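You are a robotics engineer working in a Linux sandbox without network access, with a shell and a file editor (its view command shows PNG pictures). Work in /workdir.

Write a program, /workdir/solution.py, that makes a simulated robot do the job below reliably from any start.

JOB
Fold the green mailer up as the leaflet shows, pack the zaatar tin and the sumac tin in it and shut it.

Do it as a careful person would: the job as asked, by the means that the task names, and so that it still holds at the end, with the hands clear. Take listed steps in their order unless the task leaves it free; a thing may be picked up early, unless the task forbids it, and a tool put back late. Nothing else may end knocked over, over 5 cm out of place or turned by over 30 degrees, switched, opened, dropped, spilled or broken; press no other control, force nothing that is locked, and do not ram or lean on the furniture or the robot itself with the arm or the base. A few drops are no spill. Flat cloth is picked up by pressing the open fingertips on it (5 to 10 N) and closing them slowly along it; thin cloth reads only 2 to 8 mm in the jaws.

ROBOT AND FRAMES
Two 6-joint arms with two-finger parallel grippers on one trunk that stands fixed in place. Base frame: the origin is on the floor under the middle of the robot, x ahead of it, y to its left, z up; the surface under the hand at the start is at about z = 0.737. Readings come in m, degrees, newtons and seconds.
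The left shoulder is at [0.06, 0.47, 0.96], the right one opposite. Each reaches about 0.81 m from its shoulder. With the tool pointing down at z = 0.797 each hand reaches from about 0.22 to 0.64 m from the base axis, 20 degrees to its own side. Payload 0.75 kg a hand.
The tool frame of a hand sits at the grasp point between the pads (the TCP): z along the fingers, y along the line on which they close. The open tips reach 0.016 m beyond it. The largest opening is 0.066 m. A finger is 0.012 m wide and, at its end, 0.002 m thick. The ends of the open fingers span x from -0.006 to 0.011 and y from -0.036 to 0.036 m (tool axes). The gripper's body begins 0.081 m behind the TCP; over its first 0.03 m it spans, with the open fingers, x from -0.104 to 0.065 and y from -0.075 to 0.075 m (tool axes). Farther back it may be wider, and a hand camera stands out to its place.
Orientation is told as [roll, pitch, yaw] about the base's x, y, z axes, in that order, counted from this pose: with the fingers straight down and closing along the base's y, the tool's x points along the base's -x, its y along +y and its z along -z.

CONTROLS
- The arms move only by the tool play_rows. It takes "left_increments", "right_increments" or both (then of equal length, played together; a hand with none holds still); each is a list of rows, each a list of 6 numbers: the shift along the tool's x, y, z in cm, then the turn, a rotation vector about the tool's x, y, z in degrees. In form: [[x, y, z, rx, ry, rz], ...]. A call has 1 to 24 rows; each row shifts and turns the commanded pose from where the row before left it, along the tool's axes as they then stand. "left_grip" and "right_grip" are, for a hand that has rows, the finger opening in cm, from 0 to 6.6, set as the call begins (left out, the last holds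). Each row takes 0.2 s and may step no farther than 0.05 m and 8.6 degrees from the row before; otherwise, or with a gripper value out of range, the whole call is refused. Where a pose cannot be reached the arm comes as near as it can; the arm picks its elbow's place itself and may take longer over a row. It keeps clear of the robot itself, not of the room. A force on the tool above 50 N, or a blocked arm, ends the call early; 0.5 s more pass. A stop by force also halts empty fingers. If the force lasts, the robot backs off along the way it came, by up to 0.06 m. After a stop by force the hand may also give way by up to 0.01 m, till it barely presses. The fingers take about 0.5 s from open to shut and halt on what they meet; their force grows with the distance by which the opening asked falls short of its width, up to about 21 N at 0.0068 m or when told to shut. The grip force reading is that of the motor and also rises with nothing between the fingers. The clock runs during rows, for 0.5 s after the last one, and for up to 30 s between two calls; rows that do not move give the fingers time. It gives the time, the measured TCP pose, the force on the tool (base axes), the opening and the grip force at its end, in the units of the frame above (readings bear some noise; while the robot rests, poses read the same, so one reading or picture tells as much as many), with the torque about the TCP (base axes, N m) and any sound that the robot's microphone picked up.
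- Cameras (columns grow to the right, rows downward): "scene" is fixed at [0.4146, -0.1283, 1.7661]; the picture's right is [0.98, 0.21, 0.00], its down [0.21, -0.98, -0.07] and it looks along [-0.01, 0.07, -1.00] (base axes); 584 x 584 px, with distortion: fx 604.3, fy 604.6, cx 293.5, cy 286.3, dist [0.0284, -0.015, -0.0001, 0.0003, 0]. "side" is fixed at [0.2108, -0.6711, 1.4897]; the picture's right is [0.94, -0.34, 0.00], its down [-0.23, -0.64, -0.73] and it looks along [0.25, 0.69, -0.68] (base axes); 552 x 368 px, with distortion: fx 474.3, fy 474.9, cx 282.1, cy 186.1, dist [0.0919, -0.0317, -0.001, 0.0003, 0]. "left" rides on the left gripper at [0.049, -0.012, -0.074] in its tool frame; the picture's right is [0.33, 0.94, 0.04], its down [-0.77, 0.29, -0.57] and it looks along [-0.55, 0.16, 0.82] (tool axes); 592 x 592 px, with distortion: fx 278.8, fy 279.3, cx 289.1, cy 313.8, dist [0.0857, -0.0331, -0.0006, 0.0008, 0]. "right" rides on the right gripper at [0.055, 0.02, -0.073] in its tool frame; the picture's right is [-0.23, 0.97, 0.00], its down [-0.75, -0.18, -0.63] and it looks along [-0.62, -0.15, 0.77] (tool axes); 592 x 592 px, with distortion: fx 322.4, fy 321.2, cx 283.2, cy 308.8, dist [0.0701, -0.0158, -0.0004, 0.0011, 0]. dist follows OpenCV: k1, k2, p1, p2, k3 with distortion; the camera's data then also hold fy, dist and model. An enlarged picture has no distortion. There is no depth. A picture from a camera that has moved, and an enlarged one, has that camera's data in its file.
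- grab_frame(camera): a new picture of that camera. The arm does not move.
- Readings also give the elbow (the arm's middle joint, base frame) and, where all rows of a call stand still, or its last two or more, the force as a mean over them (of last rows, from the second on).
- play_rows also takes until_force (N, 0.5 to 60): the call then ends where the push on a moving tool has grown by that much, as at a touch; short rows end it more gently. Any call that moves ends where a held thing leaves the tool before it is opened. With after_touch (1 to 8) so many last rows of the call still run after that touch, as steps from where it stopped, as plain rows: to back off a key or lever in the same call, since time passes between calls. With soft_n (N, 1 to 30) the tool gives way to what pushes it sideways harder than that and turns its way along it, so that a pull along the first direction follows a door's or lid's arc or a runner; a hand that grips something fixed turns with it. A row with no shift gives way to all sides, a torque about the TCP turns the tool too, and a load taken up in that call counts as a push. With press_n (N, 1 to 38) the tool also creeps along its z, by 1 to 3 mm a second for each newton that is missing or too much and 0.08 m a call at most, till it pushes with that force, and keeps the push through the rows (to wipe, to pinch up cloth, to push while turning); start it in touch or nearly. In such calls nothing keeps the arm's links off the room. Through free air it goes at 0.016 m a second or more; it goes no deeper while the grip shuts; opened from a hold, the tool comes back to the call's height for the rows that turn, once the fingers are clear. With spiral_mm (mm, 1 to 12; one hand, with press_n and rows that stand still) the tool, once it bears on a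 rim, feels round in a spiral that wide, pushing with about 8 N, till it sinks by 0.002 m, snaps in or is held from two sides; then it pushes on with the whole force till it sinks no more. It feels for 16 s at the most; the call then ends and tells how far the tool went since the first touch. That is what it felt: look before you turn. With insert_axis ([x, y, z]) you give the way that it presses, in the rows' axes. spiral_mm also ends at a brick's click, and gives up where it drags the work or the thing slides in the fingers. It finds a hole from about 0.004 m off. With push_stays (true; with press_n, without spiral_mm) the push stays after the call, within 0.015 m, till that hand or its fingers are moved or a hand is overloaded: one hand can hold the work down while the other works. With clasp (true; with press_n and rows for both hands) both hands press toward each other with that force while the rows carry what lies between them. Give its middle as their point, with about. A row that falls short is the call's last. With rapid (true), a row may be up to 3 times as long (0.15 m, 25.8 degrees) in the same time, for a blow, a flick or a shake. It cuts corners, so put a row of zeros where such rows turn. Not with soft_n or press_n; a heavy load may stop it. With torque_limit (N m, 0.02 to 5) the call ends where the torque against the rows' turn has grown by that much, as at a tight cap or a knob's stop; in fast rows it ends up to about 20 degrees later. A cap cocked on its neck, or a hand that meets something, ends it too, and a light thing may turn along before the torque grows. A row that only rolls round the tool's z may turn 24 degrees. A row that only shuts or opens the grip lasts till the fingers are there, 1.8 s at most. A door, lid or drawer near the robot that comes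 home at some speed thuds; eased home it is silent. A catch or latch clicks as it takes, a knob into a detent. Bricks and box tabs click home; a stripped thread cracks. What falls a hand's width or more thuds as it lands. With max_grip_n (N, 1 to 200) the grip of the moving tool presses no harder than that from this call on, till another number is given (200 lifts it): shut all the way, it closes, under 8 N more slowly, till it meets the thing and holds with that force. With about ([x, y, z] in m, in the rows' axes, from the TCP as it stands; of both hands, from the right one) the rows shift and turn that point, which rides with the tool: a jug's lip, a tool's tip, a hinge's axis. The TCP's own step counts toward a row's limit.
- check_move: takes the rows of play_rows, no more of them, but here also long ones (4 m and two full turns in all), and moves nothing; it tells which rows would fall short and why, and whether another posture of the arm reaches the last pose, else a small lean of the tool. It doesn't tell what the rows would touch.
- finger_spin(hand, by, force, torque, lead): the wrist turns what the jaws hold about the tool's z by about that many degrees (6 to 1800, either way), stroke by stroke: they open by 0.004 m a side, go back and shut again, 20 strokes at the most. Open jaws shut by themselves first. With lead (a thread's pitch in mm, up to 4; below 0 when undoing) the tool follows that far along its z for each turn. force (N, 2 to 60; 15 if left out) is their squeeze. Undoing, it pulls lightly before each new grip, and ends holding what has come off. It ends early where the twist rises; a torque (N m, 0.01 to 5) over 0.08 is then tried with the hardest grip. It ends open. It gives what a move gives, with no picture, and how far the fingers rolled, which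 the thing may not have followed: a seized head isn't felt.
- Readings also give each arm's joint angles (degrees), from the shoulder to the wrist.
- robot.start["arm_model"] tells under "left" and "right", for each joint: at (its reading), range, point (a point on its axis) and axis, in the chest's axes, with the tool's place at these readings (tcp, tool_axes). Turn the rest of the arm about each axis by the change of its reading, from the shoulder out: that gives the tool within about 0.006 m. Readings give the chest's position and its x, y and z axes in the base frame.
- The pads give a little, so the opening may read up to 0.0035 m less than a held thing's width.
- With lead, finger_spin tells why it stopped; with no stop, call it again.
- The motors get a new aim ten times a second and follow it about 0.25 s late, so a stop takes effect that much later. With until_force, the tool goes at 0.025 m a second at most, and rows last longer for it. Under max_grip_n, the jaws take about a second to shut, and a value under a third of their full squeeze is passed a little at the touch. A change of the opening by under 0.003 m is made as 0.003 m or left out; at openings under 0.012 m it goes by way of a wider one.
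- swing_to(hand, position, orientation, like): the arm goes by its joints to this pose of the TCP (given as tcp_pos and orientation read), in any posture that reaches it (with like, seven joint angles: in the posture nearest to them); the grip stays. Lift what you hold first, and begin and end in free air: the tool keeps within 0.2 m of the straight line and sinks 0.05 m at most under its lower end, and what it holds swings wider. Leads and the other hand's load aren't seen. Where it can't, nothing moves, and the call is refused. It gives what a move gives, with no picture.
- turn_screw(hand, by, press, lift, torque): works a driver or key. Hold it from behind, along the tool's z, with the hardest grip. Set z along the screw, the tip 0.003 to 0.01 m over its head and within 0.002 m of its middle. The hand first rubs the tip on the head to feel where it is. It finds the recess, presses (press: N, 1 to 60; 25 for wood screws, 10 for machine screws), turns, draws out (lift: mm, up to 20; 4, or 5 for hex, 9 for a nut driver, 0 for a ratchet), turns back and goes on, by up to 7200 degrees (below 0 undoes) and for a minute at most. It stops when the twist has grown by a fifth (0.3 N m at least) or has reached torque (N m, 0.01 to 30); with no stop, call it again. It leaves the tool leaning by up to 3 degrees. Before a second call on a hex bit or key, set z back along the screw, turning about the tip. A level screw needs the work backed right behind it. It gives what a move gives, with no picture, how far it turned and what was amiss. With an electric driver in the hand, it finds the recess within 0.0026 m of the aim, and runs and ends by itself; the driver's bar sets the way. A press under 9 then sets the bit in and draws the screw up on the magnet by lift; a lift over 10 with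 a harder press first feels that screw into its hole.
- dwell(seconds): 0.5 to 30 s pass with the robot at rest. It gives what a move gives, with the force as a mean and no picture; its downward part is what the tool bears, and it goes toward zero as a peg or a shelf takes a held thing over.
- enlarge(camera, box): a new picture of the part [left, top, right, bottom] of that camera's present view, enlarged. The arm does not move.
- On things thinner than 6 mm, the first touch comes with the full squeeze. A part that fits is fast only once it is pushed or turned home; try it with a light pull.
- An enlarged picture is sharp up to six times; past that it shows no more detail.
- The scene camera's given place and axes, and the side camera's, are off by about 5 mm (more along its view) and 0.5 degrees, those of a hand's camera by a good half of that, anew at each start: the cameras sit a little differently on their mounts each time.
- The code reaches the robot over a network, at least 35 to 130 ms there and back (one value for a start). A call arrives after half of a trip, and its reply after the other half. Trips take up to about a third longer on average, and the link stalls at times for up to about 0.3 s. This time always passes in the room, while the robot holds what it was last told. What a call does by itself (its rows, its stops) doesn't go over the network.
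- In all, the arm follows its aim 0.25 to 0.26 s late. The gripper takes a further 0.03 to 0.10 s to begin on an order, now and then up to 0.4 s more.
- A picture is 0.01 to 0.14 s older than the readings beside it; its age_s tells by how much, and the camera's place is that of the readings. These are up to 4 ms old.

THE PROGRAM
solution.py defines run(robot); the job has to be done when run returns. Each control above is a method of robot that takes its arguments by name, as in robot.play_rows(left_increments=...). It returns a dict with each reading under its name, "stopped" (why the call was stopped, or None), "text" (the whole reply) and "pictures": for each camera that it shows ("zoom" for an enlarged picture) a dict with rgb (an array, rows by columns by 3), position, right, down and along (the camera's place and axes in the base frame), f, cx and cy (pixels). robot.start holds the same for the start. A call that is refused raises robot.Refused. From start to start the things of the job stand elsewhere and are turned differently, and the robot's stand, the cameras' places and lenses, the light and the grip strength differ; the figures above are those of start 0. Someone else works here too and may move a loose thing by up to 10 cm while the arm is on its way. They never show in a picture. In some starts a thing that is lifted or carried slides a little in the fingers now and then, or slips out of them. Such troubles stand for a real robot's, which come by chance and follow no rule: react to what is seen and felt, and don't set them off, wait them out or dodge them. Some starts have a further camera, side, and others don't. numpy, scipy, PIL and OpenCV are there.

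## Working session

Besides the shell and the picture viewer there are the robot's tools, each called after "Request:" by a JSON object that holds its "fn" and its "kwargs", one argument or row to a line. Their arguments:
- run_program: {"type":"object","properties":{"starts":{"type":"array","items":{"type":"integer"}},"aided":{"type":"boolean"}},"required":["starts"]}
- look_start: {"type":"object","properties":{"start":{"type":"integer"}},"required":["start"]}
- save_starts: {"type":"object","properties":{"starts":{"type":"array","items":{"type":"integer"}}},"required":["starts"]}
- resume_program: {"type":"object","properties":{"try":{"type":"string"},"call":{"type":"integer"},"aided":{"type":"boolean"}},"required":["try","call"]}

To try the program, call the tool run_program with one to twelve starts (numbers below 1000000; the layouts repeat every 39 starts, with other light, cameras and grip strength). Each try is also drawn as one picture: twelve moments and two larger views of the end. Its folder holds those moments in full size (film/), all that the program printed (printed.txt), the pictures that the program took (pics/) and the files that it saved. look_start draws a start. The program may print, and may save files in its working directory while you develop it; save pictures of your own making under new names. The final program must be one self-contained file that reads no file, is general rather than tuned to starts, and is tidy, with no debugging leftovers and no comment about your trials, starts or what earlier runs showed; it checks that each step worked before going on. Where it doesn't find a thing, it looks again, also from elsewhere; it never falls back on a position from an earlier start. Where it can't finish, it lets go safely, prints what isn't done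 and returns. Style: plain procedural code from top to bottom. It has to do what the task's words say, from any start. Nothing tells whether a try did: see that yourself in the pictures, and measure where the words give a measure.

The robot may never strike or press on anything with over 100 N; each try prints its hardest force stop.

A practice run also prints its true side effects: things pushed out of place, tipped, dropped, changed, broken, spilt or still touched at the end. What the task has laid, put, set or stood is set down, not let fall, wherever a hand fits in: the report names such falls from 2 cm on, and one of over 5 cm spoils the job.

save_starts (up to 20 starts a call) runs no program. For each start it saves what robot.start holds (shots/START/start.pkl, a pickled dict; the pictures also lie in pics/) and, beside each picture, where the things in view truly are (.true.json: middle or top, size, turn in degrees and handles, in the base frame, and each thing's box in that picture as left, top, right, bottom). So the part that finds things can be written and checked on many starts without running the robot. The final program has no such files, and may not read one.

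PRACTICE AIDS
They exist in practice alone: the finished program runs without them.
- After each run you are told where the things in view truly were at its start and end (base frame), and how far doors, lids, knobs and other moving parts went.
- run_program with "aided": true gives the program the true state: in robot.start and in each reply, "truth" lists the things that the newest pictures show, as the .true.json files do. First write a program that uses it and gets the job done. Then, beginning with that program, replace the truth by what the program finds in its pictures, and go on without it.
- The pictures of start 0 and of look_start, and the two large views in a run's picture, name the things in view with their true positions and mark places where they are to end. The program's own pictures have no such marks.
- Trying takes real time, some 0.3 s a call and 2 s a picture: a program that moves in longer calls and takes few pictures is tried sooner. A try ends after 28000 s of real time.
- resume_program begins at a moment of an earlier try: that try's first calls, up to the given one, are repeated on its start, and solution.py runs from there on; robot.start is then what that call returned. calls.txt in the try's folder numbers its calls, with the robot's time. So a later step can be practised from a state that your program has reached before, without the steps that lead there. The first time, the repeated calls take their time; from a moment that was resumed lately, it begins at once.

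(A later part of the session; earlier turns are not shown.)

```bash
cd /workdir && ls && wc -l src/*.py && cat src/a_arm.py
```

```text
__pycache__
at.sh
b.sh
dev
ed.py
pics
runs
sec.sh
shots
solution.py
src
src_076
src_078
src_085
src_090
src_094
start0
tmp
  351 src/a_arm.py
   63 src/b_box.py
  387 src/c_eye.py
  219 src/d_job.py
  111 src/dev.py
   57 src/dry.py
  302 src/e_fold.py
  186 src/f_shut.py
   27 src/fake.py
  254 src/g_main.py
    4 src/x.py
 1961 total
"""Folds the green mailer, packs the two tins in it and shuts it.

Lengths are in mm, angles in degrees, forces in N. A hand is named by its side: +1 left, -1 right.
A hand's pose has the tool's axes and lies between the fingertips. Poses of the work are given in
the mailer's frame: origin in the middle of its bottom, x toward the lid, y to the left, z up.
"""
import re
from contextlib import suppress

import cv2
import numpy as np
from scipy.ndimage import map_coordinates
from scipy.optimize import least_squares
from scipy.spatial.transform import Rotation

S = {}  # all that is known of the robot and the work


class Failed(Exception):
    """A step could not be done."""


def check(holds, trouble):
    if not holds:
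        raise Failed(trouble)


# ---------------------------------------------------------------- geometry

def cos(angle):
    return np.cos(np.radians(angle))


def sin(angle):
    return np.sin(np.radians(angle))


def rot(axes, angles):
    return Rotation.from_euler(axes, angles, degrees=True).as_matrix()


def pose(point=(0, 0, 0), axes=np.eye(3)):
    T = np.eye(4)
    T[:3, :3], T[:3, 3] = axes, point
    return T


def twist(x):
    """The pose made of a shift x[:3] and a rotation vector x[3:]."""
    return pose(x[:3], Rotation.from_rotvec(x[3:6], degrees=True).as_matrix())


def difference(A, B):
    """The twist that leads from A to B, in the axes of A."""
    D = np.linalg.inv(A) @ B
    return np.r_[D[:3, 3], Rotation.from_matrix(D[:3, :3]).as_rotvec(degrees=True)]


def apply(T, points):
    return np.asarray(points) @ T[:3, :3].T + T[:3, 3]


def shifted(T, x=0, y=0, z=0):
    return pose((x, y, z)) @ T


def back_off(T, distance):
    return T @ pose((0, 0, -distance))


def mirrored(T, side):
    """A pose laid out for the left side, taken to the given side."""
    M = np.diag([1.0, side, 1, 1])
    return M @ T @ M


def heading(T):
    return np.degrees(np.arctan2(T[1, 0], T[0, 0]))


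# ---------------------------------------------------------------- the arms

HAND = {1: "left", -1: "right"}
DOWN = np.diag([-1.0, 1, -1])
TIP = pose((2.5, 0, 16))
UPPER_ARM, FOREARM, WRIST = np.array([59.55, 0, 300]), 300, 199.7
JOINT_LOW = np.array([-174, -103, 3, -174, 8, -174])
JOINT_HIGH = np.array([174, 69.5, 177, 174, 125, 174])
STIFFNESS = np.array([1.5, 5.9, 5.5, 0.3, 1.7, 0.25])  # N m per degree
HULL = [(x, y * g, z) for x, y, z in ((-35, 75, -86), (30, 75, -86), (66, 32, -76), (-107, 25, -100)) for g in HAND]
FRICTION = np.array([0.14, 0.18, 0.42, 0.1, 0.2, 0.11])  # degrees by which a joint trails


def shoulder(side):
    return np.array([60.0, 470 * side, 960])


def forward(side, q):
    """The hand's pose (base frame) at the joint angles q."""
    waist = rot("z", q[0])
    forearm = waist @ rot("y", q[1] + q[2] - 90)
    R = forearm @ rot("XYX", q[3:]) @ rot("y", 90)
    elbow = shoulder(side) + waist @ rot("y", q[1]) @ UPPER_ARM
    return pose(elbow + forearm[:, 0] * FOREARM + R[:, 2] * WRIST, R) @ TIP


def inverse(side, T):
    """The joint angles for a pose of the hand (base frame)."""
    w = apply(T @ np.linalg.inv(TIP), (0, 0, -WRIST)) - shoulder(side)
    out, far, upper = np.hypot(w[0], w[1]), np.linalg.norm(w), np.linalg.norm(UPPER_ARM)
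    rise = np.arctan2(w[2], out) + np.arccos(np.clip((upper**2 + far**2 - FOREARM**2) / (2 * upper * far), -1, 1))
    waist = np.degrees(np.arctan2(w[1], w[0]))
    lift = 90 - np.degrees(rise + np.arctan2(UPPER_ARM[0], UPPER_ARM[2]))
    dip = np.degrees(np.arctan2(upper * np.sin(rise) - w[2], out - upper * np.cos(rise)))
    wrist = Rotation.from_matrix(rot("ZY", [waist, dip]).T @ T[:3, :3] @ rot("y", -90))
    return np.r_[waist, lift, dip + 90 - lift, wrist.as_euler("XYX", degrees=True)]


def body_room(side, T):
    """How far the gripper's body keeps off the trunk, in truth and as the robot reads it, allowing for a push that lowers it."""
    read = forward(side, inverse(side, T) - S["offsets"][side])
    return (np.r_[apply(T, HULL), apply(read, HULL)][:, ::2] - (188, 852)).max(1).min()


def in_reach(side, T):
    q = inverse(side, T)
    return abs(forward(side, q) - T).max() < 0.1 and min(*(q - JOINT_LOW), *(JOINT_HIGH - q), body_room(side, T)) > 0


def reachable(side, T):
    """The pose itself (base frame), or else the least leaning of it that the arm reaches."""
    def leaning(x):
        return T @ twist(np.r_[0, 0, 0, x])

    def excess(x):
        q = inverse(side, leaning(x))
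        stretch = np.linalg.norm(apply(leaning(x) @ np.linalg.inv(TIP), (0, 0, -WRIST)) - shoulder(side)) - 598
        limits = np.r_[q - JOINT_HIGH, JOINT_LOW - q, stretch, -body_room(side, leaning(x))]
        return np.r_[x / 30, np.maximum(limits + 0.5, 0)]

    x = np.zeros(3) if in_reach(side, T) else least_squares(excess, np.zeros(3), diff_step=1e-3).x
    if np.linalg.norm(x) > 25 or not in_reach(side, leaning(x)):
        raise Failed(f"the {HAND[side]} arm does not reach")
    return leaning(x)


def between(side, A, B, part):
    """A pose on the straight way from A to B (base frame), on which the wrist never winds past its ends."""
    q = (1 - part) * inverse(side, A) + part * inverse(side, B)
    return pose((1 - part) * A[:3, 3] + part * B[:3, 3], forward(side, q)[:3, :3])


def lead(side, q, moving, force):
    """By how much the soft joints must be led to stand at q and push with that force at the tips."""
    waist = rot("z", q[0])
    forearm = waist @ rot("YX", [q[1] + q[2] - 90, q[3]])
    along = (forearm @ rot("y", q[4]))[:, 0]
    elbow = shoulder(side) + waist @ rot("y", q[1]) @ UPPER_ARM
    wrist = elbow + forearm[:, 0] * FOREARM
    axes = np.array([waist[:, 2], waist[:, 1], waist[:, 1], forearm[:, 0], forearm[:, 1], along])
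    pivots = np.array([shoulder(side), shoulder(side), elbow, wrist, wrist, wrist])

    def torques(point, push):
        return (np.cross(point - pivots, push) * axes).sum(1) / 1000

    weight = (torques(0.3 * shoulder(side) + 0.7 * elbow, (0, 0, 7.85)) * [0, 1, 0, 0, 0, 0]
              + torques((elbow + wrist) / 2, (0, 0, 7.35)) + torques(wrist + along * 100, (0, 0, 7.35)))
    sag = weight * [0, 0.15, 0.25, 0, 0, 0] + [0, 0, 0, 0, 0.2, 0]
    drag = moving * (FRICTION + abs(weight) * [0, 0.085, 0, 0, 0, 0])
    return sag + drag + torques(forward(side, q)[:3, 3], force) / STIFFNESS


def read_pose(side):
    reply, name = S["reply"], HAND[side]
    return pose(np.array(reply[name + "_tcp_pos"]) * 1000, rot("xyz", reply[name + "_orientation"]) @ DOWN) @ TIP


def joints(side):
    """The true joint angles: the readings with their calibrated offsets."""
    return inverse(side, read_pose(side)) + S["offsets"][side]


def here(side):
    """Where the hand is, in the mailer's frame."""
    return np.linalg.inv(S["box"]) @ forward(side, joints(side))


def aimed(side):
    """Where the hand was last sent, in the mailer's frame."""
    return np.linalg.inv(S["box"]) @ S["aim"][side]


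def opening(side):
    return S["reply"][HAND[side] + "_grip_width"] * 1000


def pin(side):
    """Makes an arm's command known by swinging it there. It is not known well at the start or after a stop."""
    if side in S["adrift"]:
        tcp, name = S["command"][side] @ np.linalg.inv(TIP), HAND[side]
        angles = Rotation.from_matrix(tcp[:3, :3] @ DOWN).as_euler("xyz", degrees=True)
        with suppress(S["robot"].Refused):
            S["reply"] = S["robot"].swing_to(hand=name, position=(tcp[:3, 3] / 1000).tolist(), orientation=angles.tolist(),
                                             like=S["reply"][name + "_joint angles"])
            S["adrift"].remove(side)


def guess_commands():
    """The robot holds its arms where they have come to stand."""
    for side in HAND:
        q = inverse(side, read_pose(side))
        S["command"][side] = forward(side, q + 0.75 * lead(side, q, 0, (0, 0, 0)))
    S["adrift"] = set(HAND)


def play(commands, grip):
    """Sends lists of commanded poses (base frame) as rows, after checking that none falls short."""
    while any(commands.values()):
        rows = {}
        for side, poses in commands.items():
            chain = np.array([S["command"][side]] + poses[:24]) @ np.linalg.inv(TIP)
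            rows[HAND[side] + "_increments"] = [(difference(A, B) * [0.1, 0.1, 0.1, 1, 1, 1]).tolist()
                                                for A, B in zip(chain, chain[1:])]
        verdict = S["robot"].check_move(**rows)["text"]
        if "short" in verdict:
            raise Failed(verdict)
        grips = {HAND[side] + "_grip": float(width) / 10 for side, width in grip.items()}
        S["reply"] = S["robot"].play_rows(**rows, **grips)
        S["clicks"] += str(S["reply"].get("heard")).count("click")
        stopped = S["reply"]["stopped"]
        if not stopped:
            S["command"].update({side: poses[:24][-1] for side, poses in commands.items()})
            commands = {side: poses[24:] for side, poses in commands.items()}
            continue
        standing = dict(S["command"])
        guess_commands()
        show('STOP', HAND)  # DEV
        if "left the tool" not in stopped:
            for side in HAND:
                S["aim"][side], S["force"][side] = forward(side, joints(side)), np.zeros(3)
            raise Failed(stopped)
        # Card that springs away from between the fingers also ends a call: take it up where it ended.
        done = int(re.search(r"\d+", stopped).group()) - 1
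        count = max(map(len, commands.values()))
        commands = {side: commands.get(side, [standing[side]] * count)[done:] for side in HAND}


def move(paths, step=25, grip=None, force=None, rest=1):
    """Moves the hands through poses {side: pose or list}, at most step mm a row.

    force {side: vector or list} is what the tips are to push with at those poses.
    """
    paths = {side: [reachable(side, S["box"] @ T) for T in np.reshape(path, (-1, 4, 4))] for side, path in paths.items()}
    count = max(map(len, paths.values()))
    pushes = {side: np.broadcast_to((force or {}).get(side, 0.0), (count, 3)) @ S["box"][:3, :3].T for side in paths}
    before = {side: joints(side) for side in paths}
    commands = {side: [] for side in paths}
    aim, push = dict(S["aim"]), dict(S["force"])
    for i in range(count):
        ways = {side: difference(aim[side], paths[side][i]) for side in paths}
        rows = max(max(np.linalg.norm(way[:3]) / step, np.linalg.norm(way[3:]) / min(6, step),
                       np.linalg.norm(pushes[side][i] - push[side]) / 8) for side, way in ways.items())
        rows = max(1, int(np.ceil(rows)))
        for side in paths:
            for part in np.arange(1, rows + 1) / rows:
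                q = inverse(side, reachable(side, between(side, aim[side], paths[side][i], part)))
                change, before[side] = q - before[side], q
                S["moving"][side] = np.where(abs(change) > 0.03, np.sign(change), S["moving"][side])
                ahead = lead(side, q, S["moving"][side], push[side] + (pushes[side][i] - push[side]) * part)
                commands[side].append(forward(side, q + ahead - S["offsets"][side]))
            aim[side], push[side] = paths[side][i], pushes[side][i]
    chain = {side: [S["command"][side]] for side in paths}
    for targets in zip(*commands.values()):
        ways = [difference(chain[side][-1], T) for side, T in zip(paths, targets)]
        rows = 1 + int(max(max(np.linalg.norm(way[:3]) / 48, np.linalg.norm(way[3:]) / 8.4) for way in ways))
        for side, way in zip(paths, ways):
            chain[side] += [chain[side][-1] @ twist(way * (j + 1) / rows) for j in range(rows)]
    play({side: poses[1:] + poses[-1:] * rest for side, poses in chain.items()}, grip or {})
    S["aim"], S["force"] = aim, push


def tool(point, lean=0, toward=0, spin=0):
    """Tips at point, the hand leaning toward that azimuth; at spin 0 the fingers close along y."""
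    return pose(point, rot("ZYZ", [toward, lean, spin - toward]) @ DOWN)


def touch_down(poses, newtons):
    """Sets the fingertips {side: pose} down on what lies there. Gives the poses in which they bear.

    The joints give by up to a millimetre for each newton, so the push also finds a surface that lies lower.
    """
    move(poses, force={side: (0, 0, newtons / 2) for side in poses}, rest=0)
    move({side: [T] * 5 for side, T in poses.items()},
         force={side: [(0, 0, z * newtons) for z in (0.2, -0.1, -0.4, -0.7, -1)] for side in poses})
    for _ in range(5):
        found = {side: pose(here(side)[:3, 3], T[:3, :3]) for side, T in poses.items()}
        move(found, force={side: (0, 0, -newtons) for side in poses}, rest=0)
        if max((found[side] - here(side))[2, 3] for side in poses) < 1.2:
            break
        log('sinks', [(found[side] - here(side))[2, 3].round(1) for side in poses])  # DEV
    return found


def begin(robot):
    S.update(robot=robot, reply=robot.start, box=pose(), table=742, model=card_model())
    S.update(angles={}, locked=[], tins={}, cameras={}, clicks=0)
    for key in ("offsets", "mount", "moving"):
        S[key] = {side: np.zeros(6) for side in HAND}
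    S["force"] = {side: np.zeros(3) for side in HAND}
    S["aim"], S["command"] = {side: read_pose(side) for side in HAND}, {}
    guess_commands()


def slide(paths, newtons):
    """Draws what lies under the pressing fingertips along these paths, and makes up for what it trails."""
    force = {}
    for side, path in paths.items():
        way = (path[-1] - path[0])[:3, 3]
        # An arm that stretches digs in if it meets more friction than it is led for, one that pulls if it meets less.
        stretches = way @ (path[0][:3, 3] - apply(np.linalg.inv(S["box"]), shoulder(side))) > 0
        force[side] = ((0.6 if stretches else 0.3) * way / (np.linalg.norm(way) + 2) - (0, 0, 1)) * newtons
    for poses in zip(*paths.values()):
        move(dict(zip(paths, poses)), 10, force=force, rest=0)
        for side in paths:  # a hand that begins to dig in is eased
            force[side][2] += np.clip(0.4 * (S["reply"][HAND[side] + "_wrist_force"][2] - newtons - 8), 0, 6)
        log('sl',[(round(S["reply"][HAND[g] + "_wrist_force"][2]),round(force[g][2])) for g in paths])  # DEV
    if len(paths) == 1:
        move({side: shifted(path[-1], *(path[-1] - here(side))[:2, 3])}, 5, force=force)


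def lift_off(sides, height):
    """Takes the push away, then lifts the hands."""
    move({side: [here(side), shifted(here(side), z=8), shifted(aimed(side), z=height)] for side in sides}, rest=0)


def work(side, path, step=25, grip=None, force=(0, 0, 0), rest=1):
    """Moves one hand through poses laid out for the left side. A hand that holds the work down leans against its push."""
    paths, forces = {side: mirrored(np.reshape(path, (-1, 4, 4)), side)}, {side: np.array(force) * (1, side, 1)}
    holds = S["force"][-side] @ S["aim"][-side][:3, 2] > 16
    if holds and (forces[side][..., :2].any() or S["force"][-side][:2].any()):
        paths[-side] = [aimed(-side)] * len(paths[side])
        forces[-side] = forces[side] * (-0.6, -0.6, 0) + S["force"][-side] * (0, 0, 1)
    move(paths, step, None if grip is None else {side: grip}, forces, rest)


def hold_down(side, T, newtons=25, grip=40, height=70):
    """One hand comes down on the card at a pose laid out for the left side and stays pressing."""
    work(side, [shifted(T, z=height), shifted(T, z=15)], 35, grip, rest=0)
    touch_down({side: mirrored(T, side)}, newtons)
```

```bash
cd /workdir && cat src/d_job.py
```

```text
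# ---------------------------------------------------------------- getting ready

def park(*sides):
    move({side: np.linalg.inv(S["box"]) @ mirrored(tool((330, 380, 960), 0, 0, -30), side) for side in sides}, 45)
    for side in sides:
        pin(side)


def from_shoulder(side, point, least=8, spin=None, height=110):
    """A pose with the tips at point (mailer's frame) that leans no more than it must to be reached from that height."""
    x, y, _ = apply(np.linalg.inv(S["box"]), shoulder(side)) - point
    for toward in np.degrees(np.arctan2(y, x)) + side * np.arange(0, 81, 20):
        for lean in sorted(range(-28, 45, 4), key=lambda lean: abs(lean - least)):
            T = tool(point, lean, toward, toward + 180 if spin is None else spin)
            if all(in_reach(side, S["box"] @ shifted(near, out * cos(toward), out * sin(toward), z))
                   for near, z in ((T, -25), (T, 100), (back_off(T, height), 0)) for out in (-15, 15)):
                return T
    raise Failed(f"the {HAND[side]} arm does not reach")


def look_down(point, height, spin=None):
    """A picture of the left hand's camera with the tips that high over a point (base frame)."""
    point = apply(np.linalg.inv(S["box"]), point)
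    move({1: back_off(from_shoulder(1, point + (0, 0, 30), 0, spin, height - 30), height - 30)}, 45, {1: 66}, rest=2)
    return hand_picture(1)


def in_mailer(point):
    return bool(S["locked"]) and (abs(apply(np.linalg.inv(S["box"]), point)[:2]) < (59, 90)).all()


def tin_top(x, y):
    """The top of a tin that stands at this place: on the board, in the mailer or on the table."""
    point = np.array([x, y, S["table"] + TIN])
    if "board" not in S or (abs(apply(np.linalg.inv(S["board"]), point)[:2]) < S["board size"] / 2).all():
        return point + (0, 0, BOARD)
    return point + (0, 0, CARD * in_mailer(point))


def find_tin(name):
    """Looks for a tin where it was last seen, then in the whole room, then from other places; ends close over it."""
    for place in (S["tins"].get(name), "scene", (380, 170), (330, 320), (500, 250), (280, 60)):
        if isinstance(place, str):
            park(1)
            found = seek_tin(room_picture(place), name, tin_top(380, 150), 300)
        elif place is not None:
            found = seek_tin(look_down(tin_top(*place[:2]), 160), name, tin_top(*place[:2]), 180)
        if place is not None and found is not None:
            if not in_mailer(found):
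                found = seek_tin(look_down(found, 70), name, tin_top(*found[:2]), 130)
            if found is not None:
                S["tins"][name] = found
                return found
    raise Failed(f"the {name} tin is not to be seen")


def find_board(places):
    """Notes the board's pose and size. Each of the places where it may lie is a pair of points along it."""
    for height, turn in ((170, 0), (210, 30), (210, -30)):
        for ends in places:
            along = np.degrees(np.arctan2(*(ends[1] - ends[0])[1::-1]))
            picture = look_down(np.mean(ends, 0), height, (along + 50) % 180 - 140 + turn)
            tins = [seek_tin(picture, name, top, 40) for name, top in S["tins"].items()]
            if any(top is None for top in tins):
                continue
            board, size, score = seek_board(picture, [(*end[:2], S["table"] + BOARD) for end in tins or ends])
            log('board',board[:2,3],round(heading(board)),size,round(score,2))  # DEV
            if score > 0.5:
                S.setdefault("first sight", (picture["stance"], np.linalg.inv(picture["pose"]) @ board))
                # The close looks at the tins tell better where things lie than a look from this high.
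                error = np.mean(tins, 0) - np.mean(ends, 0) if tins else np.zeros(3)
                S["board"], S["board size"] = pose(-error) @ board, size
                return
    raise Failed("the board is not to be seen")


def board_home():
    """Where the board lay at first."""
    stance, seen = S["first sight"]
    return camera_pose(stance) @ seen


def right_edge(board):
    return board[1, 3] - abs(board[1, :2]) @ S["board size"] / 2


def press_and_slide(paths, newtons):
    """The fingertips come down at the beginning of these paths and draw along what lies there."""
    move({side: shifted(path[0], z=110) for side, path in paths.items()}, 45, dict.fromkeys(paths, 0), rest=0)
    move({side: shifted(path[0], z=25) for side, path in paths.items()}, rest=0)
    found = touch_down({side: shifted(path[0], z=4) for side, path in paths.items()}, min(22, 2 * newtons))
    slide({side: [pose((found[side] - path[0])[:3, 3]) @ T for T in path] for side, path in paths.items()}, newtons)
    show('slid', paths)  # DEV
    lift_off(paths, 110)


def feel_table(x, y):
    """Feels for the table at this place and notes its height. Tells whether it is there."""
    T = from_shoulder(1, np.array([x, y, S["table"]]))
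    move({1: [shifted(T, z=110), shifted(T, z=28)]}, 35, {1: 0})
    heights = []
    for z in range(24, -28, -2):
        move({1: shifted(T, z=z)}, rest=0)
        heights.append(here(1)[2, 3])
        there = len(heights) > 2 and heights[-3] - heights[-1] < 1.3
        if there:
            S["table"] = heights[-1]
            break
    log('table',np.round(heights[-4:],1),there)  # DEV
    lift_off([1], 110)
    return there


def slide_board(way, ahead=(0, 0, 0)):
    """Slides the board by a free spot that far ahead of its middle, and off its left end, which may jut over the table's edge."""
    board, half, tins = S["board"], S["board size"] / 2, list(S["tins"].values())
    middle = np.mean([board[:3, 3]] * 2 + tins, 0)
    spots = np.mgrid[-120:121:4, -60:61:4, :1].reshape(3, -1).T
    margin, spots = (half - abs(spots[:, :2])).min(1), apply(board, spots)
    room = np.min([margin] + [np.linalg.norm((spots - top)[:, :2], axis=1) - 40 for top in tins], 0)
    x, y = (spots - middle - ahead).T[:2]
    near_trunk = np.maximum(280 - spots[:, 0] - min(way[0], 0), 0)
    spot = spots[np.argmax(np.minimum(room, 18) - np.hypot(x, y / 2) / 15 - np.maximum(y, 0) / 3 - near_trunk / 5)]
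    spin = np.degrees(np.arctan2(*(spot + way / 2 - shoulder(1))[1::-1]))
    press_and_slide({1: [from_shoulder(1, spot + way * part, 8, spin) for part in np.linspace(0, 1, 6)]}, 20)
    S["tins"] = {name: top + way for name, top in S["tins"].items()}


def clear_board(limit):
    """Slides the board, with the tins on it, to the left till it lies beyond y = limit or as far as the table goes.

    Gives the y up to which the table is then free.
    """
    S["box"] = pose()
    for slides in range(4):
        tins = np.array([find_tin(name) for name in TINS])
        find_board([tins])
        middle = (S["board"][:3, 3] + tins.mean(0)) / 2
        way = np.array([np.clip(middle[0], 330, 430) - middle[0], limit + 10 - right_edge(S["board"]), 0])
        while not slides and way[1] > 100 and not feel_table(*(middle + way + (0, 50, 0))[:2]):
            limit, way[1] = limit - 25, way[1] - 25
        if way[1] < 12 and way[0] < 40:
            return limit
        slide_board(np.maximum(way, (-np.inf, 0, 0)))
    raise Failed("the board does not slide aside")


def find_blank():
    park(*HAND)
    for name in ("scene", "side", "scene"):
        if name in S["robot"].start["pictures"]:
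            box, score = seek_blank(room_picture(name), S["table"] + CARD / 2)
            log('blank',box[:2,3],round(heading(box)),round(score,2))  # DEV
            if score > 0.5:
                return box
    raise Failed("the mailer is not to be seen")


def drag_blank(goal):
    """The hands press on flat parts of the blank and slide it to goal (base frame), or one of them toward it."""
    way = difference(S["box"], goal)

    def path(side, spots, way):
        for x, y in spots:
            points = [apply(twist(way * part), (x, y * side, CARD / 2)) for part in np.linspace(0, 1, 6)]
            placed = apply(S["box"], points)
            if placed[:, 0].min() > 285 and np.linalg.norm((placed - shoulder(side))[:, :2], axis=1).max() < 660:
                return [from_shoulder(side, point) for point in points]
        return None

    paths = {side: path(side, ((0, 150), (30, 180), (85, 110), (175, 80)), way) for side in HAND}
    if not all(paths.values()):
        side, way = (1 if S["box"][1, 3] > 0 else -1), way * (0.7, 0.7, 0, 0, 0, 0)
        paths = {side: path(side, ((85, 0), (170, 0)), way)}
    if not all(paths.values()):
        raise Failed("the blank is out of reach")
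    press_and_slide(paths, 12)
    S["box"] = S["box"] @ twist(way)


def close_to(goal, shift, turn):
    way = difference(S["box"], goal)
    return np.linalg.norm(way[:2]) < shift and abs(way[5]) < turn


def make_room():
    """Brings the blank to where both hands reach all of it."""
    free = clear_board(min(-35, find_blank()[1, 3] + 245) + 238)
    goal = level((308, free - 238, S["table"] + CARD / 2, 0))
    for _ in range(5):
        S["box"] = find_blank()
        if close_to(goal, 14, 4):
            return
        drag_blank(goal)
    raise Failed("the blank does not slide to its place")


def calibrate():
    """Each hand looks at the flat blank in many postures; from that the arms and cameras are trued."""
    views = []
    for side in HAND:
        for lean, toward, spin in ((15, 120, -58), (35, 90, -100), (25, 90, -155), (5, 120, -188), (20, 180, -130),
                                   (20, -90, -90), (20, -90, 0), (5, 120, 72), (35, 90, 90), (40, 90, 0)):
            T = tool((35, 115 if toward < 0 else 50, 0), lean, toward, spin) @ pose((20, 0, -170))
            move({side: mirrored(T, side)}, 45, grip={side: 66}, rest=2)
            picture = hand_picture(side)
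            camera, information, count = fit_camera(picture, S["box"], (45, 30, 20, 12, 6, 3, 3))
            S.setdefault('dbg',[]).append((picture,S['moving'][side].copy(),count,side,camera))  # DEV
            if count > 50:
                views.append(dict(side=side, stance=picture["stance"], seen=np.linalg.inv(S["box"]) @ camera, information=information))
                views[-1]['moving']=S['moving'][side].copy()  # DEV
        park(side)
    check(all(sum(view["side"] == side for view in views) > 6 for side in HAND), "the blank is not seen well")
    misfit = solve_calibration(views)
    log('cal',round(misfit,2),len(views),min(d[2] for d in S['dbg']),S['offsets'],S['mount']);S['views']=views;S.pop('dbg')  # DEV
    check(misfit < 2, "the views of the blank do not agree")
    S["table"] = S["box"][2, 3] - CARD / 2
```

```bash
cd /workdir && cat src/b_box.py src/e_fold.py
```

```text
# ---------------------------------------------------------------- the mailer

def symmetric(half):
    return half + [(x, -y) for x, y in half[::-1]]


CARD, BOARD, TIN = 3.0, 10, 28  # thicknesses
TINS = ("zaatar", "sumac")
EAR = [(0, 3.5), (51, 3.5), (55, 7), (55, 37.5), (30.5, 51), (0, 53.5)]
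WING = [(0, 2), (11.8, 5), (20.8, 12), (30.3, 23), (38.1, 36), (46.1, 52.5), (46.1, 92), (0, 108.5)]

# Each panel: its parent, its crease's place and heading in the parent's frame, and its outline in
# its own frame, in which x runs away from the crease and z points into the finished box.
PANELS = {
    "bottom": (None, (0, 0), 0, symmetric([(59, 93.2), (-59, 93.2)])),
    "front": ("bottom", (-59, 0), 180, symmetric([(44.4, 2.8), (47.2, 7.8), (55, 11), (55, 90), (0, 90)])),
    "back": ("bottom", (59, 0), 0, symmetric([(55, 90), (0, 90)])),
    "lid": ("back", (55, 0), 0, symmetric([(115, 82.3), (0, 82.3)])),
    "tuck": ("lid", (115, 0), 0,
             symmetric([(49.3, 55.6), (47.6, 64), (42.9, 71.2), (35.7, 75.9), (27.3, 77.6), (0, 77.6)])),
}
for g in HAND:
    PANELS["outer", g] = ("bottom", (0, 93.2 * g), 90 * g, symmetric([(55.1, 60.5), (0, 60.5)]))
    PANELS["top", g] = (("outer", g), (55.1, 0), 0, symmetric([(6.9, 56.2), (0, 56.5)]))
    PANELS["inner", g] = (("top", g), (6.9, 0), 0, symmetric([(53.1, 53.5), (0, 56.2)]))
    PANELS["front ear", g] = ("front", (0, -90 * g), -90 * g, [(x, y * g) for x, y in EAR][::g])
    PANELS["back ear", g] = ("back", (0, 90 * g), 90 * g, [(x, -y * g) for x, y in EAR][::-g])
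    PANELS["wing", g] = ("lid", (0, 82.2 * g), 90 * g, [(x, -y * g) for x, y in WING][::-g])
SIDE_WALL = [("outer", 1), ("top", 1), ("inner", 1)]
WALLS = ["front", "back", ("front ear", 1), ("back ear", 1)] + SIDE_WALL
LID = ["lid", "tuck", ("wing", 1)]


def panels(angles):
    """The frames of all panels in the mailer's frame, with the creases at these angles."""
    frames = {None: np.eye(4)}
    for name, (parent, (x, y), turn, _) in PANELS.items():
        c, s, C, Z = cos(turn), sin(turn), cos(angles.get(name, 0)), sin(angles.get(name, 0))
        frames[name] = frames[parent] @ [[c * C, -s, -c * Z, x], [s * C, c, -s * Z, y], [Z, 0, C, 0], [0, 0, 0, 1]]
    return frames


def crease(name, angles):
    """The frame of a panel as it would lie unfolded."""
    return panel(name, {**angles, name: 0})


def panel(name, angles):
    return panels(angles)[name]


def pad(hinge, angle, point, rise, slant, gap, flip=1, turn=0):
    """The hand with the end of its outer pad at a point of a panel that stands at angle about hinge.

    The hand itself stands at the angle rise about the hinge, slants along it and is turned about the
    upright. The fingers are gap apart; flip is the direction along the hinge in which the camera sits.
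    """
    z = -np.array([cos(rise) * cos(slant), sin(slant), sin(rise) * cos(slant)])
    y = -flip * np.array([-sin(rise), 0, cos(rise)])
    axes = rot("z", turn) @ np.c_[np.cross(y, z), y, z]
    return hinge @ pose(rot("y", -angle) @ point, axes) @ pose((0, -flip * gap / 2, 0))


# ---------------------------------------------------------------- folding

def as_left(side, angles=None):
    """The creases' angles, with those of this side standing for the left ones."""
    angles = S["angles"] if angles is None else angles
    return {name if isinstance(name, str) else (name[0], name[1] * side): angle for name, angle in angles.items()}


VIEWS = [tool((-25, 140, 150), 5, -60, -60), tool((-50, 175, 135), 30, 130, -35)]
LID_VIEWS = [tool((-30, 190, 90), 45, 90, 0), tool((-30, 175, 110), 30, 130, 0)]


def look(side, expected=None, views=VIEWS[:1]):
    """This hand looks where the mailer lies and how its creases stand. Gives them as as_left does.

    expected holds the creases that were just worked on, with the angles at which they should have come to rest.
    """
    expected, before = as_left(side, expected or {}), S["box"]
    S["angles"].update(expected)
    for places in (views, VIEWS[::-1], VIEWS):
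        pictures = []
        for place in places:
            work(side, place, 40, 66, rest=2)
            pin(side)
            pictures.append(hand_picture(side))
        keep(pictures,list(expected));bef=S['box'],dict(S['angles'])  # DEV
        box, angles, misfit = fit_mailer(pictures, list(expected))
        settled, S["box"] = close_to(box, 25, 10) and misfit < 3500, box
        S["angles"],angles0=angles,S["angles"];looked(bef,expected,misfit);S["angles"]=angles0  # DEV
        if settled:
            worked = ["lid"] + [name for name, angle in S["angles"].items() if angle]
            S["angles"] = {name: max(angle, 0) if name in worked or angle > 12 else 0 for name, angle in angles.items()}
            check(S["force"][-side][2] > -10 or close_to(before, 25, 10), "the mailer has been moved")
            return as_left(side)
    raise Failed("the mailer does not look as it should")


def slope(side, name):
    """The angle at which the edge by which a panel is lifted stands over its crease. The back wall is lifted by the lid."""
    return as_left(side)[name] + 0.65 * S["angles"]["lid"] * (name == "back")


def against(hinge, angle, inward, onward, turn=0):
    """A force on a panel's edge: toward its hinge and on along its arc."""
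    return hinge[:3, :3] @ (rot("y", -angle) @ (-inward, -inward * np.tan(np.radians(turn)), onward))


def about(hinge, angle):
    return hinge @ pose(axes=rot("y", -angle)) @ np.linalg.inv(hinge)


def prise_up(side, name, push, onward, edge, bow, slant, gap, flip, turn, rises):
    """Lifts a panel that lies flat: a pad pushes on its edge and takes it up by friction.

    edge is the place on the edge, from the panel's crease; bow holds the angles that the creases are bent to.
    """
    angles = {**as_left(side), **dict.fromkeys(bow, 0)}
    hinge, (reach, along) = crease(name, angles), edge

    def at(part, out):
        point = apply(panel(name, {**angles, **{n: a * part for n, a in bow.items()}}), (reach + out, along, height))
        return pad(pose(point, hinge[:3, :3]), 0, (0, 0, 0), np.interp(part, (0, 1), rises), slant, gap, flip, turn)

    def bear(inward, down):
        work(side, at(0, 0), 3, force=against(hinge, 0, inward, -down, turn))
        return (mirrored(here(side), side) - at(0, 0))[:3, 3] @ hinge[:3, 0]

    def follow(parts, inward, onward):
        work(side, [at(part, 0) for part in parts], 10, rest=0,
             force=[against(hinge, part * sum(bow.values()), inward, onward * min(1, 3 * part), turn) for part in parts])

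    height = 6 * abs(sin(slant)) - CARD / 2
    work(side, [shifted(at(0, 9), z=80), shifted(at(0, 9), z=9)], 35, gap)
    height += np.clip(touch_down({side: mirrored(at(0, 9), side)}, 4)[side][2, 3] - at(0, 9)[2, 3], -3, 3)
    for inward, down in ((5, 2), (7, 1), (9, 1), (11, 0)):
        if bear(inward, down) < 3.5:
            break
    bear(2, 7)  # seats the tip on the table, so that it takes the whole thickness of the edge
    reach += np.clip(bear(6, 5), -4, 3)
    show(('in', inward, round(reach-edge[0]), round(height)))  # DEV
    follow(np.linspace(0, 1, 15)[1:], push, onward)
    show('top', [side])  # DEV
    follow(np.linspace(1, 0.45, 5)[1:], 2, 0)
    work(side, [at(0.45, 12), shifted(at(0.45, 12), z=70)], 15, rest=0)


def push_over(side, name, edge, slant, gap, flip, turn, rises, goal, depth, newtons):
    """Sets a pad behind the raised edge of a panel and folds it to goal. Gives the way back."""
    hinge, (reach, along), start = crease(name, as_left(side)), edge, slope(side, name)
    depth = min(depth, reach * sin(start) - 3)

    def at(angle):
        share = np.clip((angle - rises[1] + 15) / 30, 0, 1)
        behind = pad(hinge, angle, (reach - depth * share, along, -CARD / 2), np.clip(angle, *rises), slant, gap, flip, turn)
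        return back_off(behind, -depth * (1 - share))

    clear = pose(hinge[:3, 0] * 9)
    work(side, [shifted(clear @ at(start), z=80), shifted(clear @ back_off(at(start), depth), z=10)], 35, gap, rest=0)
    work(side, [clear @ back_off(at(start), depth), clear @ at(start)], 8)
    work(side, at(start), 4, force=-hinge[:3, 0] * min(newtons, 4), rest=0)
    folding = np.linspace(start, goal, 16)
    work(side, [at(a) for a in folding], 15,
         force=[against(hinge, a, np.interp(np.clip(a, *rises) - a, (15, 55), (0, 5)), newtons, turn) for a in folding])
    show('over', [side])  # DEV
    rest = max(0.55 * goal - 10, start + 5)
    return [at(a) for a in np.linspace(goal, rest, 8)] + [clear @ back_off(at(rest), 60)]


def pinching(name, angle, place, slant, flip, angles):
    """The pose in which a hand holds a panel by its faces."""
    return pad(crease(name, angles), angle, (*place, 0), angle, slant, 0, flip)


def pinch(side, T):
    work(side, T, 8)
    work(side, T, grip=0, rest=4)
    check(0.8 < opening(side) < 7, "the fingers missed the card")


def lift_by_ear(side, slant, flip):
    ear = ("front ear", 1)
    push_over(side, ear, (55, 22), slant, 28, flip, 0, (62, 62), 60, 18, 2)
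    held = pinching(ear, 62, (20, 28), slant, flip, as_left(side))
    pinch(side, held)
    hinge = crease("front", {})
    rising = range(3, 46, 3)
    work(side, [about(hinge, a) @ held for a in rising], force=[against(hinge, a, 0, 3) for a in rising])
    work(side, [about(hinge, a) @ held for a in (42, 36, 30, 26)])
    work(side, about(hinge, 26) @ held, grip=28, rest=2)
    work(side, back_off(about(hinge, 26) @ held, 70), 12, rest=0)


def sweep_ear(side, wall, goal, posture):
    """The shut fingers take an ear of a standing wall round to goal and let it spring back."""
    name, angles = (wall + " ear", 1), as_left(side)
    start, rest = angles.get(name, 0) - 20, 0.55 * goal - 20

    def at(angle):
        gives = np.interp(angle, (start + 15, start + 35, 85, 150), (0, 12, 10, 0)) * (angles[wall] < 80)
        along = 22 if wall == "front" else -14
        x, y, z = apply(crease(name, {wall: angles[wall] + gives}), rot("y", -angle) @ (43, along, -5))
        behind = np.interp(angle, (-5, 15), (24, 0)) * (wall == "back")
        return level((x, y, max(z, 7), -behind)) @ tool((0, 0, 0), *posture)

    def clear(angle):
        return shifted(at(angle), 18 * (angle <= 0 and wall == "back"), 20 * (angle > 0))

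    work(side, [back_off(clear(start), 100), back_off(clear(start), 35)], 35, 0, rest=0)
    work(side, [clear(start)] + [at(a) for a in np.linspace(start, goal, 16)], 12)
    show('swept', [side])  # DEV
    start = max(start, rest - 15)
    work(side, [at(a) for a in np.linspace(goal, rest, 8)] + [clear(rest), back_off(clear(rest), 100)], 20, rest=0)


def hold_front(side, height=25, slant=21):
    """This hand takes the front wall by its faces, stands it upright and presses the mailer down. The other lets go."""
    angles = np.linspace(S["angles"]["front"], 90, 7)
    path = [pad(crease("front", {}), angle, (height, -51, 0), max(angle, 80), -slant, 0) for angle in angles]
    gap = np.interp(angles[0], (45, 85), (62, 24))
    work(side, [shifted(path[0], y=40, z=110), shifted(path[0], -42 * cos(max(angles[0], 80)), 0, 42)], 35, gap, rest=0)
    pinch(side, path[0])
    work(side, path, force=np.linspace((0, 0, -4), (0, 0, -20), 7))
    S["angles"]["front"] = 90
    if opening(-side) < 7:
        let_go(-side)


def let_go(side):
    move({side: here(side)}, rest=0)
    move({side: aimed(side)}, grip={side: 24}, rest=2)
    move({side: [shifted(aimed(side), z=40), shifted(aimed(side), y=50 * side, z=110)]}, 15, rest=0)


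def on_inner_wall(angles, reach, rise, gap, flip=-1):
    """The hand with its outer pad on the outside of the left inner wall."""
    point = apply(panel(("inner", 1), dict(zip(SIDE_WALL, angles))), (reach, 14, -CARD / 2))
    return pad(pose(point, rot("z", 90)), 0, (0, 0, 0), rise, np.interp(angles[0], (0, 60), (5, 13)), gap, flip)


def raise_side(side):
    """Pushes a lifted side wall upright and bends its inner half inward."""
    start = np.array([as_left(side)[name] for name in SIDE_WALL])
    depth = min(14, on_inner_wall(start, 53, 90, 0)[2, 3] - 4)
    flip = -1 if S["locked"] else 1  # the hand's wide side must keep off an upright lid

    def at(angles):
        share = np.clip((sum(angles) - 60) / 30, 0, 1)
        return back_off(on_inner_wall(angles, 53 - depth * share, 73, 40, flip), -depth * (1 - share))

    before = shifted(at(start), y=8)
    work(side, [shifted(before, z=60), shifted(back_off(before, depth), z=10)], 35, 40, rest=0)
    work(side, [back_off(before, depth), before], 8)
    work(side, at(start), 4, force=(0, -4, 0))
    upright, bent, rest = np.maximum((85, 15, 20), start), (91, 44, 44), (45, 22, 22)
    work(side, [at(a) for a in np.r_[np.linspace(start, upright, 12), np.linspace(upright, bent, 8)]], 8,
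         force=np.r_[np.linspace((0, -4, 2), (0, -2, 0), 12), np.linspace((0, -2, 0), (0, -1, -4), 8)])
    zshow('bent', side)  # DEV
    work(side, [at(a) for a in np.linspace(bent, rest, 8)] + [shifted(at(rest), y=10, z=50)], 20, rest=0)


def roll_in(side):
    """One finger takes the inner wall down while the other backs the outer wall; then they squeeze the tabs home.

    Tells whether the two walls have come together.
    """
    def over(y, z):
        return pad(pose((-14, y, z), rot("z", 90)), 0, (0, 0, 0), 78, 13, -48, -1)

    def astride(gap, height):
        return pad(pose((-14, 96.5, height), rot("z", 90)), 0, (0, 0, 0), 90, 13, gap, -1)

    def rocking(height, angle):
        return [astride(13, height) @ pose(axes=rot("y", a)) for a in (0, angle, -angle, 0)]

    bend = sum(as_left(side)[name] for name in SIDE_WALL[1:])
    out, low = np.interp(bend, (55, 88), (9, 0)), np.interp(bend, (55, 88, 100, 112), (69, 60, 60, 56))
    work(side, [over(120 + out, 135), over(110 + 2 * out, 100)], 35, 44, rest=0)
    work(side, [over(106 + 2 * out, 74 + out), over(98 + out, low + 1), over(78, low - 2), over(54, 53)], 7,
         force=np.linspace((0, 0, -1), (0, -3, -2), 4), rest=0)
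    zshow('level', side)  # DEV
    for gap, height in ((40, 42), (40, 26), (32, 14), (24, 10), (16, 11)):
        work(side, astride(gap, height), 4, gap, force=(0, 0, -5), rest=0)
        zshow((gap, round(opening(side))), side)  # DEV
        check(here(side)[2, 3] < height + 10, "the inner wall does not go down")
    for gap, newtons in ((7, 27), (4, 32), (6, 35)):
        work(side, astride(13, 14), 3, gap, force=(0, 0, -3), rest=3)
        zshow(('shut', opening(side)), side)  # DEV
        for _ in range(3):
            if opening(side) > 11:
                work(side, astride(16, 9), 4, opening(side) + 4, force=(0, 0, -5), rest=2)
                work(side, rocking(13, 5), 3, gap, force=(0, 0, -3))
                zshow(('again', opening(side)), side)  # DEV
        for share, angle in ((0.6, 0), (1, 0), (1, 6)):
            if S["clicks"] < 2 and opening(side) < 13:
                work(side, rocking(here(side)[2, 3] - 1, angle), 3, force=(0, 0, -newtons * share), rest=0)
                zshow((round(newtons*share), angle, opening(side),round(here(side)[2,3])), side)  # DEV
        together = opening(side) < 11
        work(side, astride(13, 8), force=(0, 0, -3), rest=0)
        if S["clicks"] > 1 or gap == 6:
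            break
        work(side, astride(13, 8), grip=opening(side) + 4, force=(0, 0, -3), rest=2)
        work(side, astride(13, 16), 4, rest=0)
    work(side, astride(13, 8), grip=24, rest=2)
    work(side, astride(13, 75), 15, rest=0)
    zshow('up', side)  # DEV
    work(side, astride(18, 72), 10, 0, rest=2)
    work(side, [astride(18, 59)] * 2, 5, force=[(0, 0, -4), (0, 0, -22)], rest=2)
    zshow('pressed', side)  # DEV
    lift_off([side], 60)
    return together or S["clicks"] > 1


def on_ears(wall, ear, gap=26):
    """The hand with a finger across each left ear, where the back wall and its ear stand at these angles."""
    name = ("back ear", 1)
    contact = pose(apply(panel(name, {"back": wall, name: ear}), (39, -46.3, 0)), rot("y", max(wall, 86) - 92))
    return contact @ tool((0, 0, 0), 66, 90, -90) @ pose((-11.5, -6 - gap / 2, 19))


def hold_ears(side):
    """Lays a finger across each ear of this side and presses them down, which raises both walls.

    The back wall is left leaning a little, or the side wall would not pass the wing.
    """
    now, upright = (S["angles"]["back"], S["angles"]["back ear", side]), (86, 100)
    start = on_ears(*now)
    work(side, [shifted(start, -10, 70, 60), shifted(start, -4, 40, 16), shifted(start, 0, 0, 10)], 30, 26, rest=0)
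    work(side, start, 3, force=(0, 0, -5), rest=0)
    show('on', [side])  # DEV
    work(side, [on_ears(*both) for both in np.linspace(now, upright, 10)], force=(-2, -2, -10))
    show('drawn', [side])  # DEV
    work(side, on_ears(*upright), force=(0, -5, -22))
    show('pressed', [side])  # DEV


def draw_upright(side):
    """The fingers on the ears close a little and so draw the back wall upright, whose ear would else stand too high."""
    lean = min(89 - S["angles"]["back"], 10)
    if lean > 2:
        gap = 26 - max(0.85 * lean, 3.1)
        work(side, on_ears(86 + lean, 100, gap), 3, gap, force=(0, -5, -22), rest=2)
        S["angles"]["back"] += lean
        show(('upright', round(lean), opening(side)), [side])  # DEV


def iron_top(side):
    """The shut fingers, held nearly level, lay the side wall's top over the ears and press its crease in."""
    def at(y, z):
        return tool((-10, y, z), 70, 90, -90) @ pose((-6, 0, 0))

    work(side, [at(175, 140), at(170, 64)], 35, 0, rest=0)
    work(side, [at(120, 68), at(95, 72), at(76, 68)], 10, force=(0, -3, 0), rest=0)
    zshow('laid', side)  # DEV
    if not S["locked"]:
        draw_upright(-side)
    for y, z, newtons in ((73, 61, 12), (70, 59, 24), (68, 57, 32), (68, 56, 39)):
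        if newtons < 35 or here(side)[2, 3] > 54.5:
            work(side, at(y, z), 3, force=(0, -6, -newtons))
            zshow((newtons, round(here(side)[2, 3], 1)), side)  # DEV
    work(side, [at(72, 70), at(110, 100), at(150, 130)], 20, rest=0)
```

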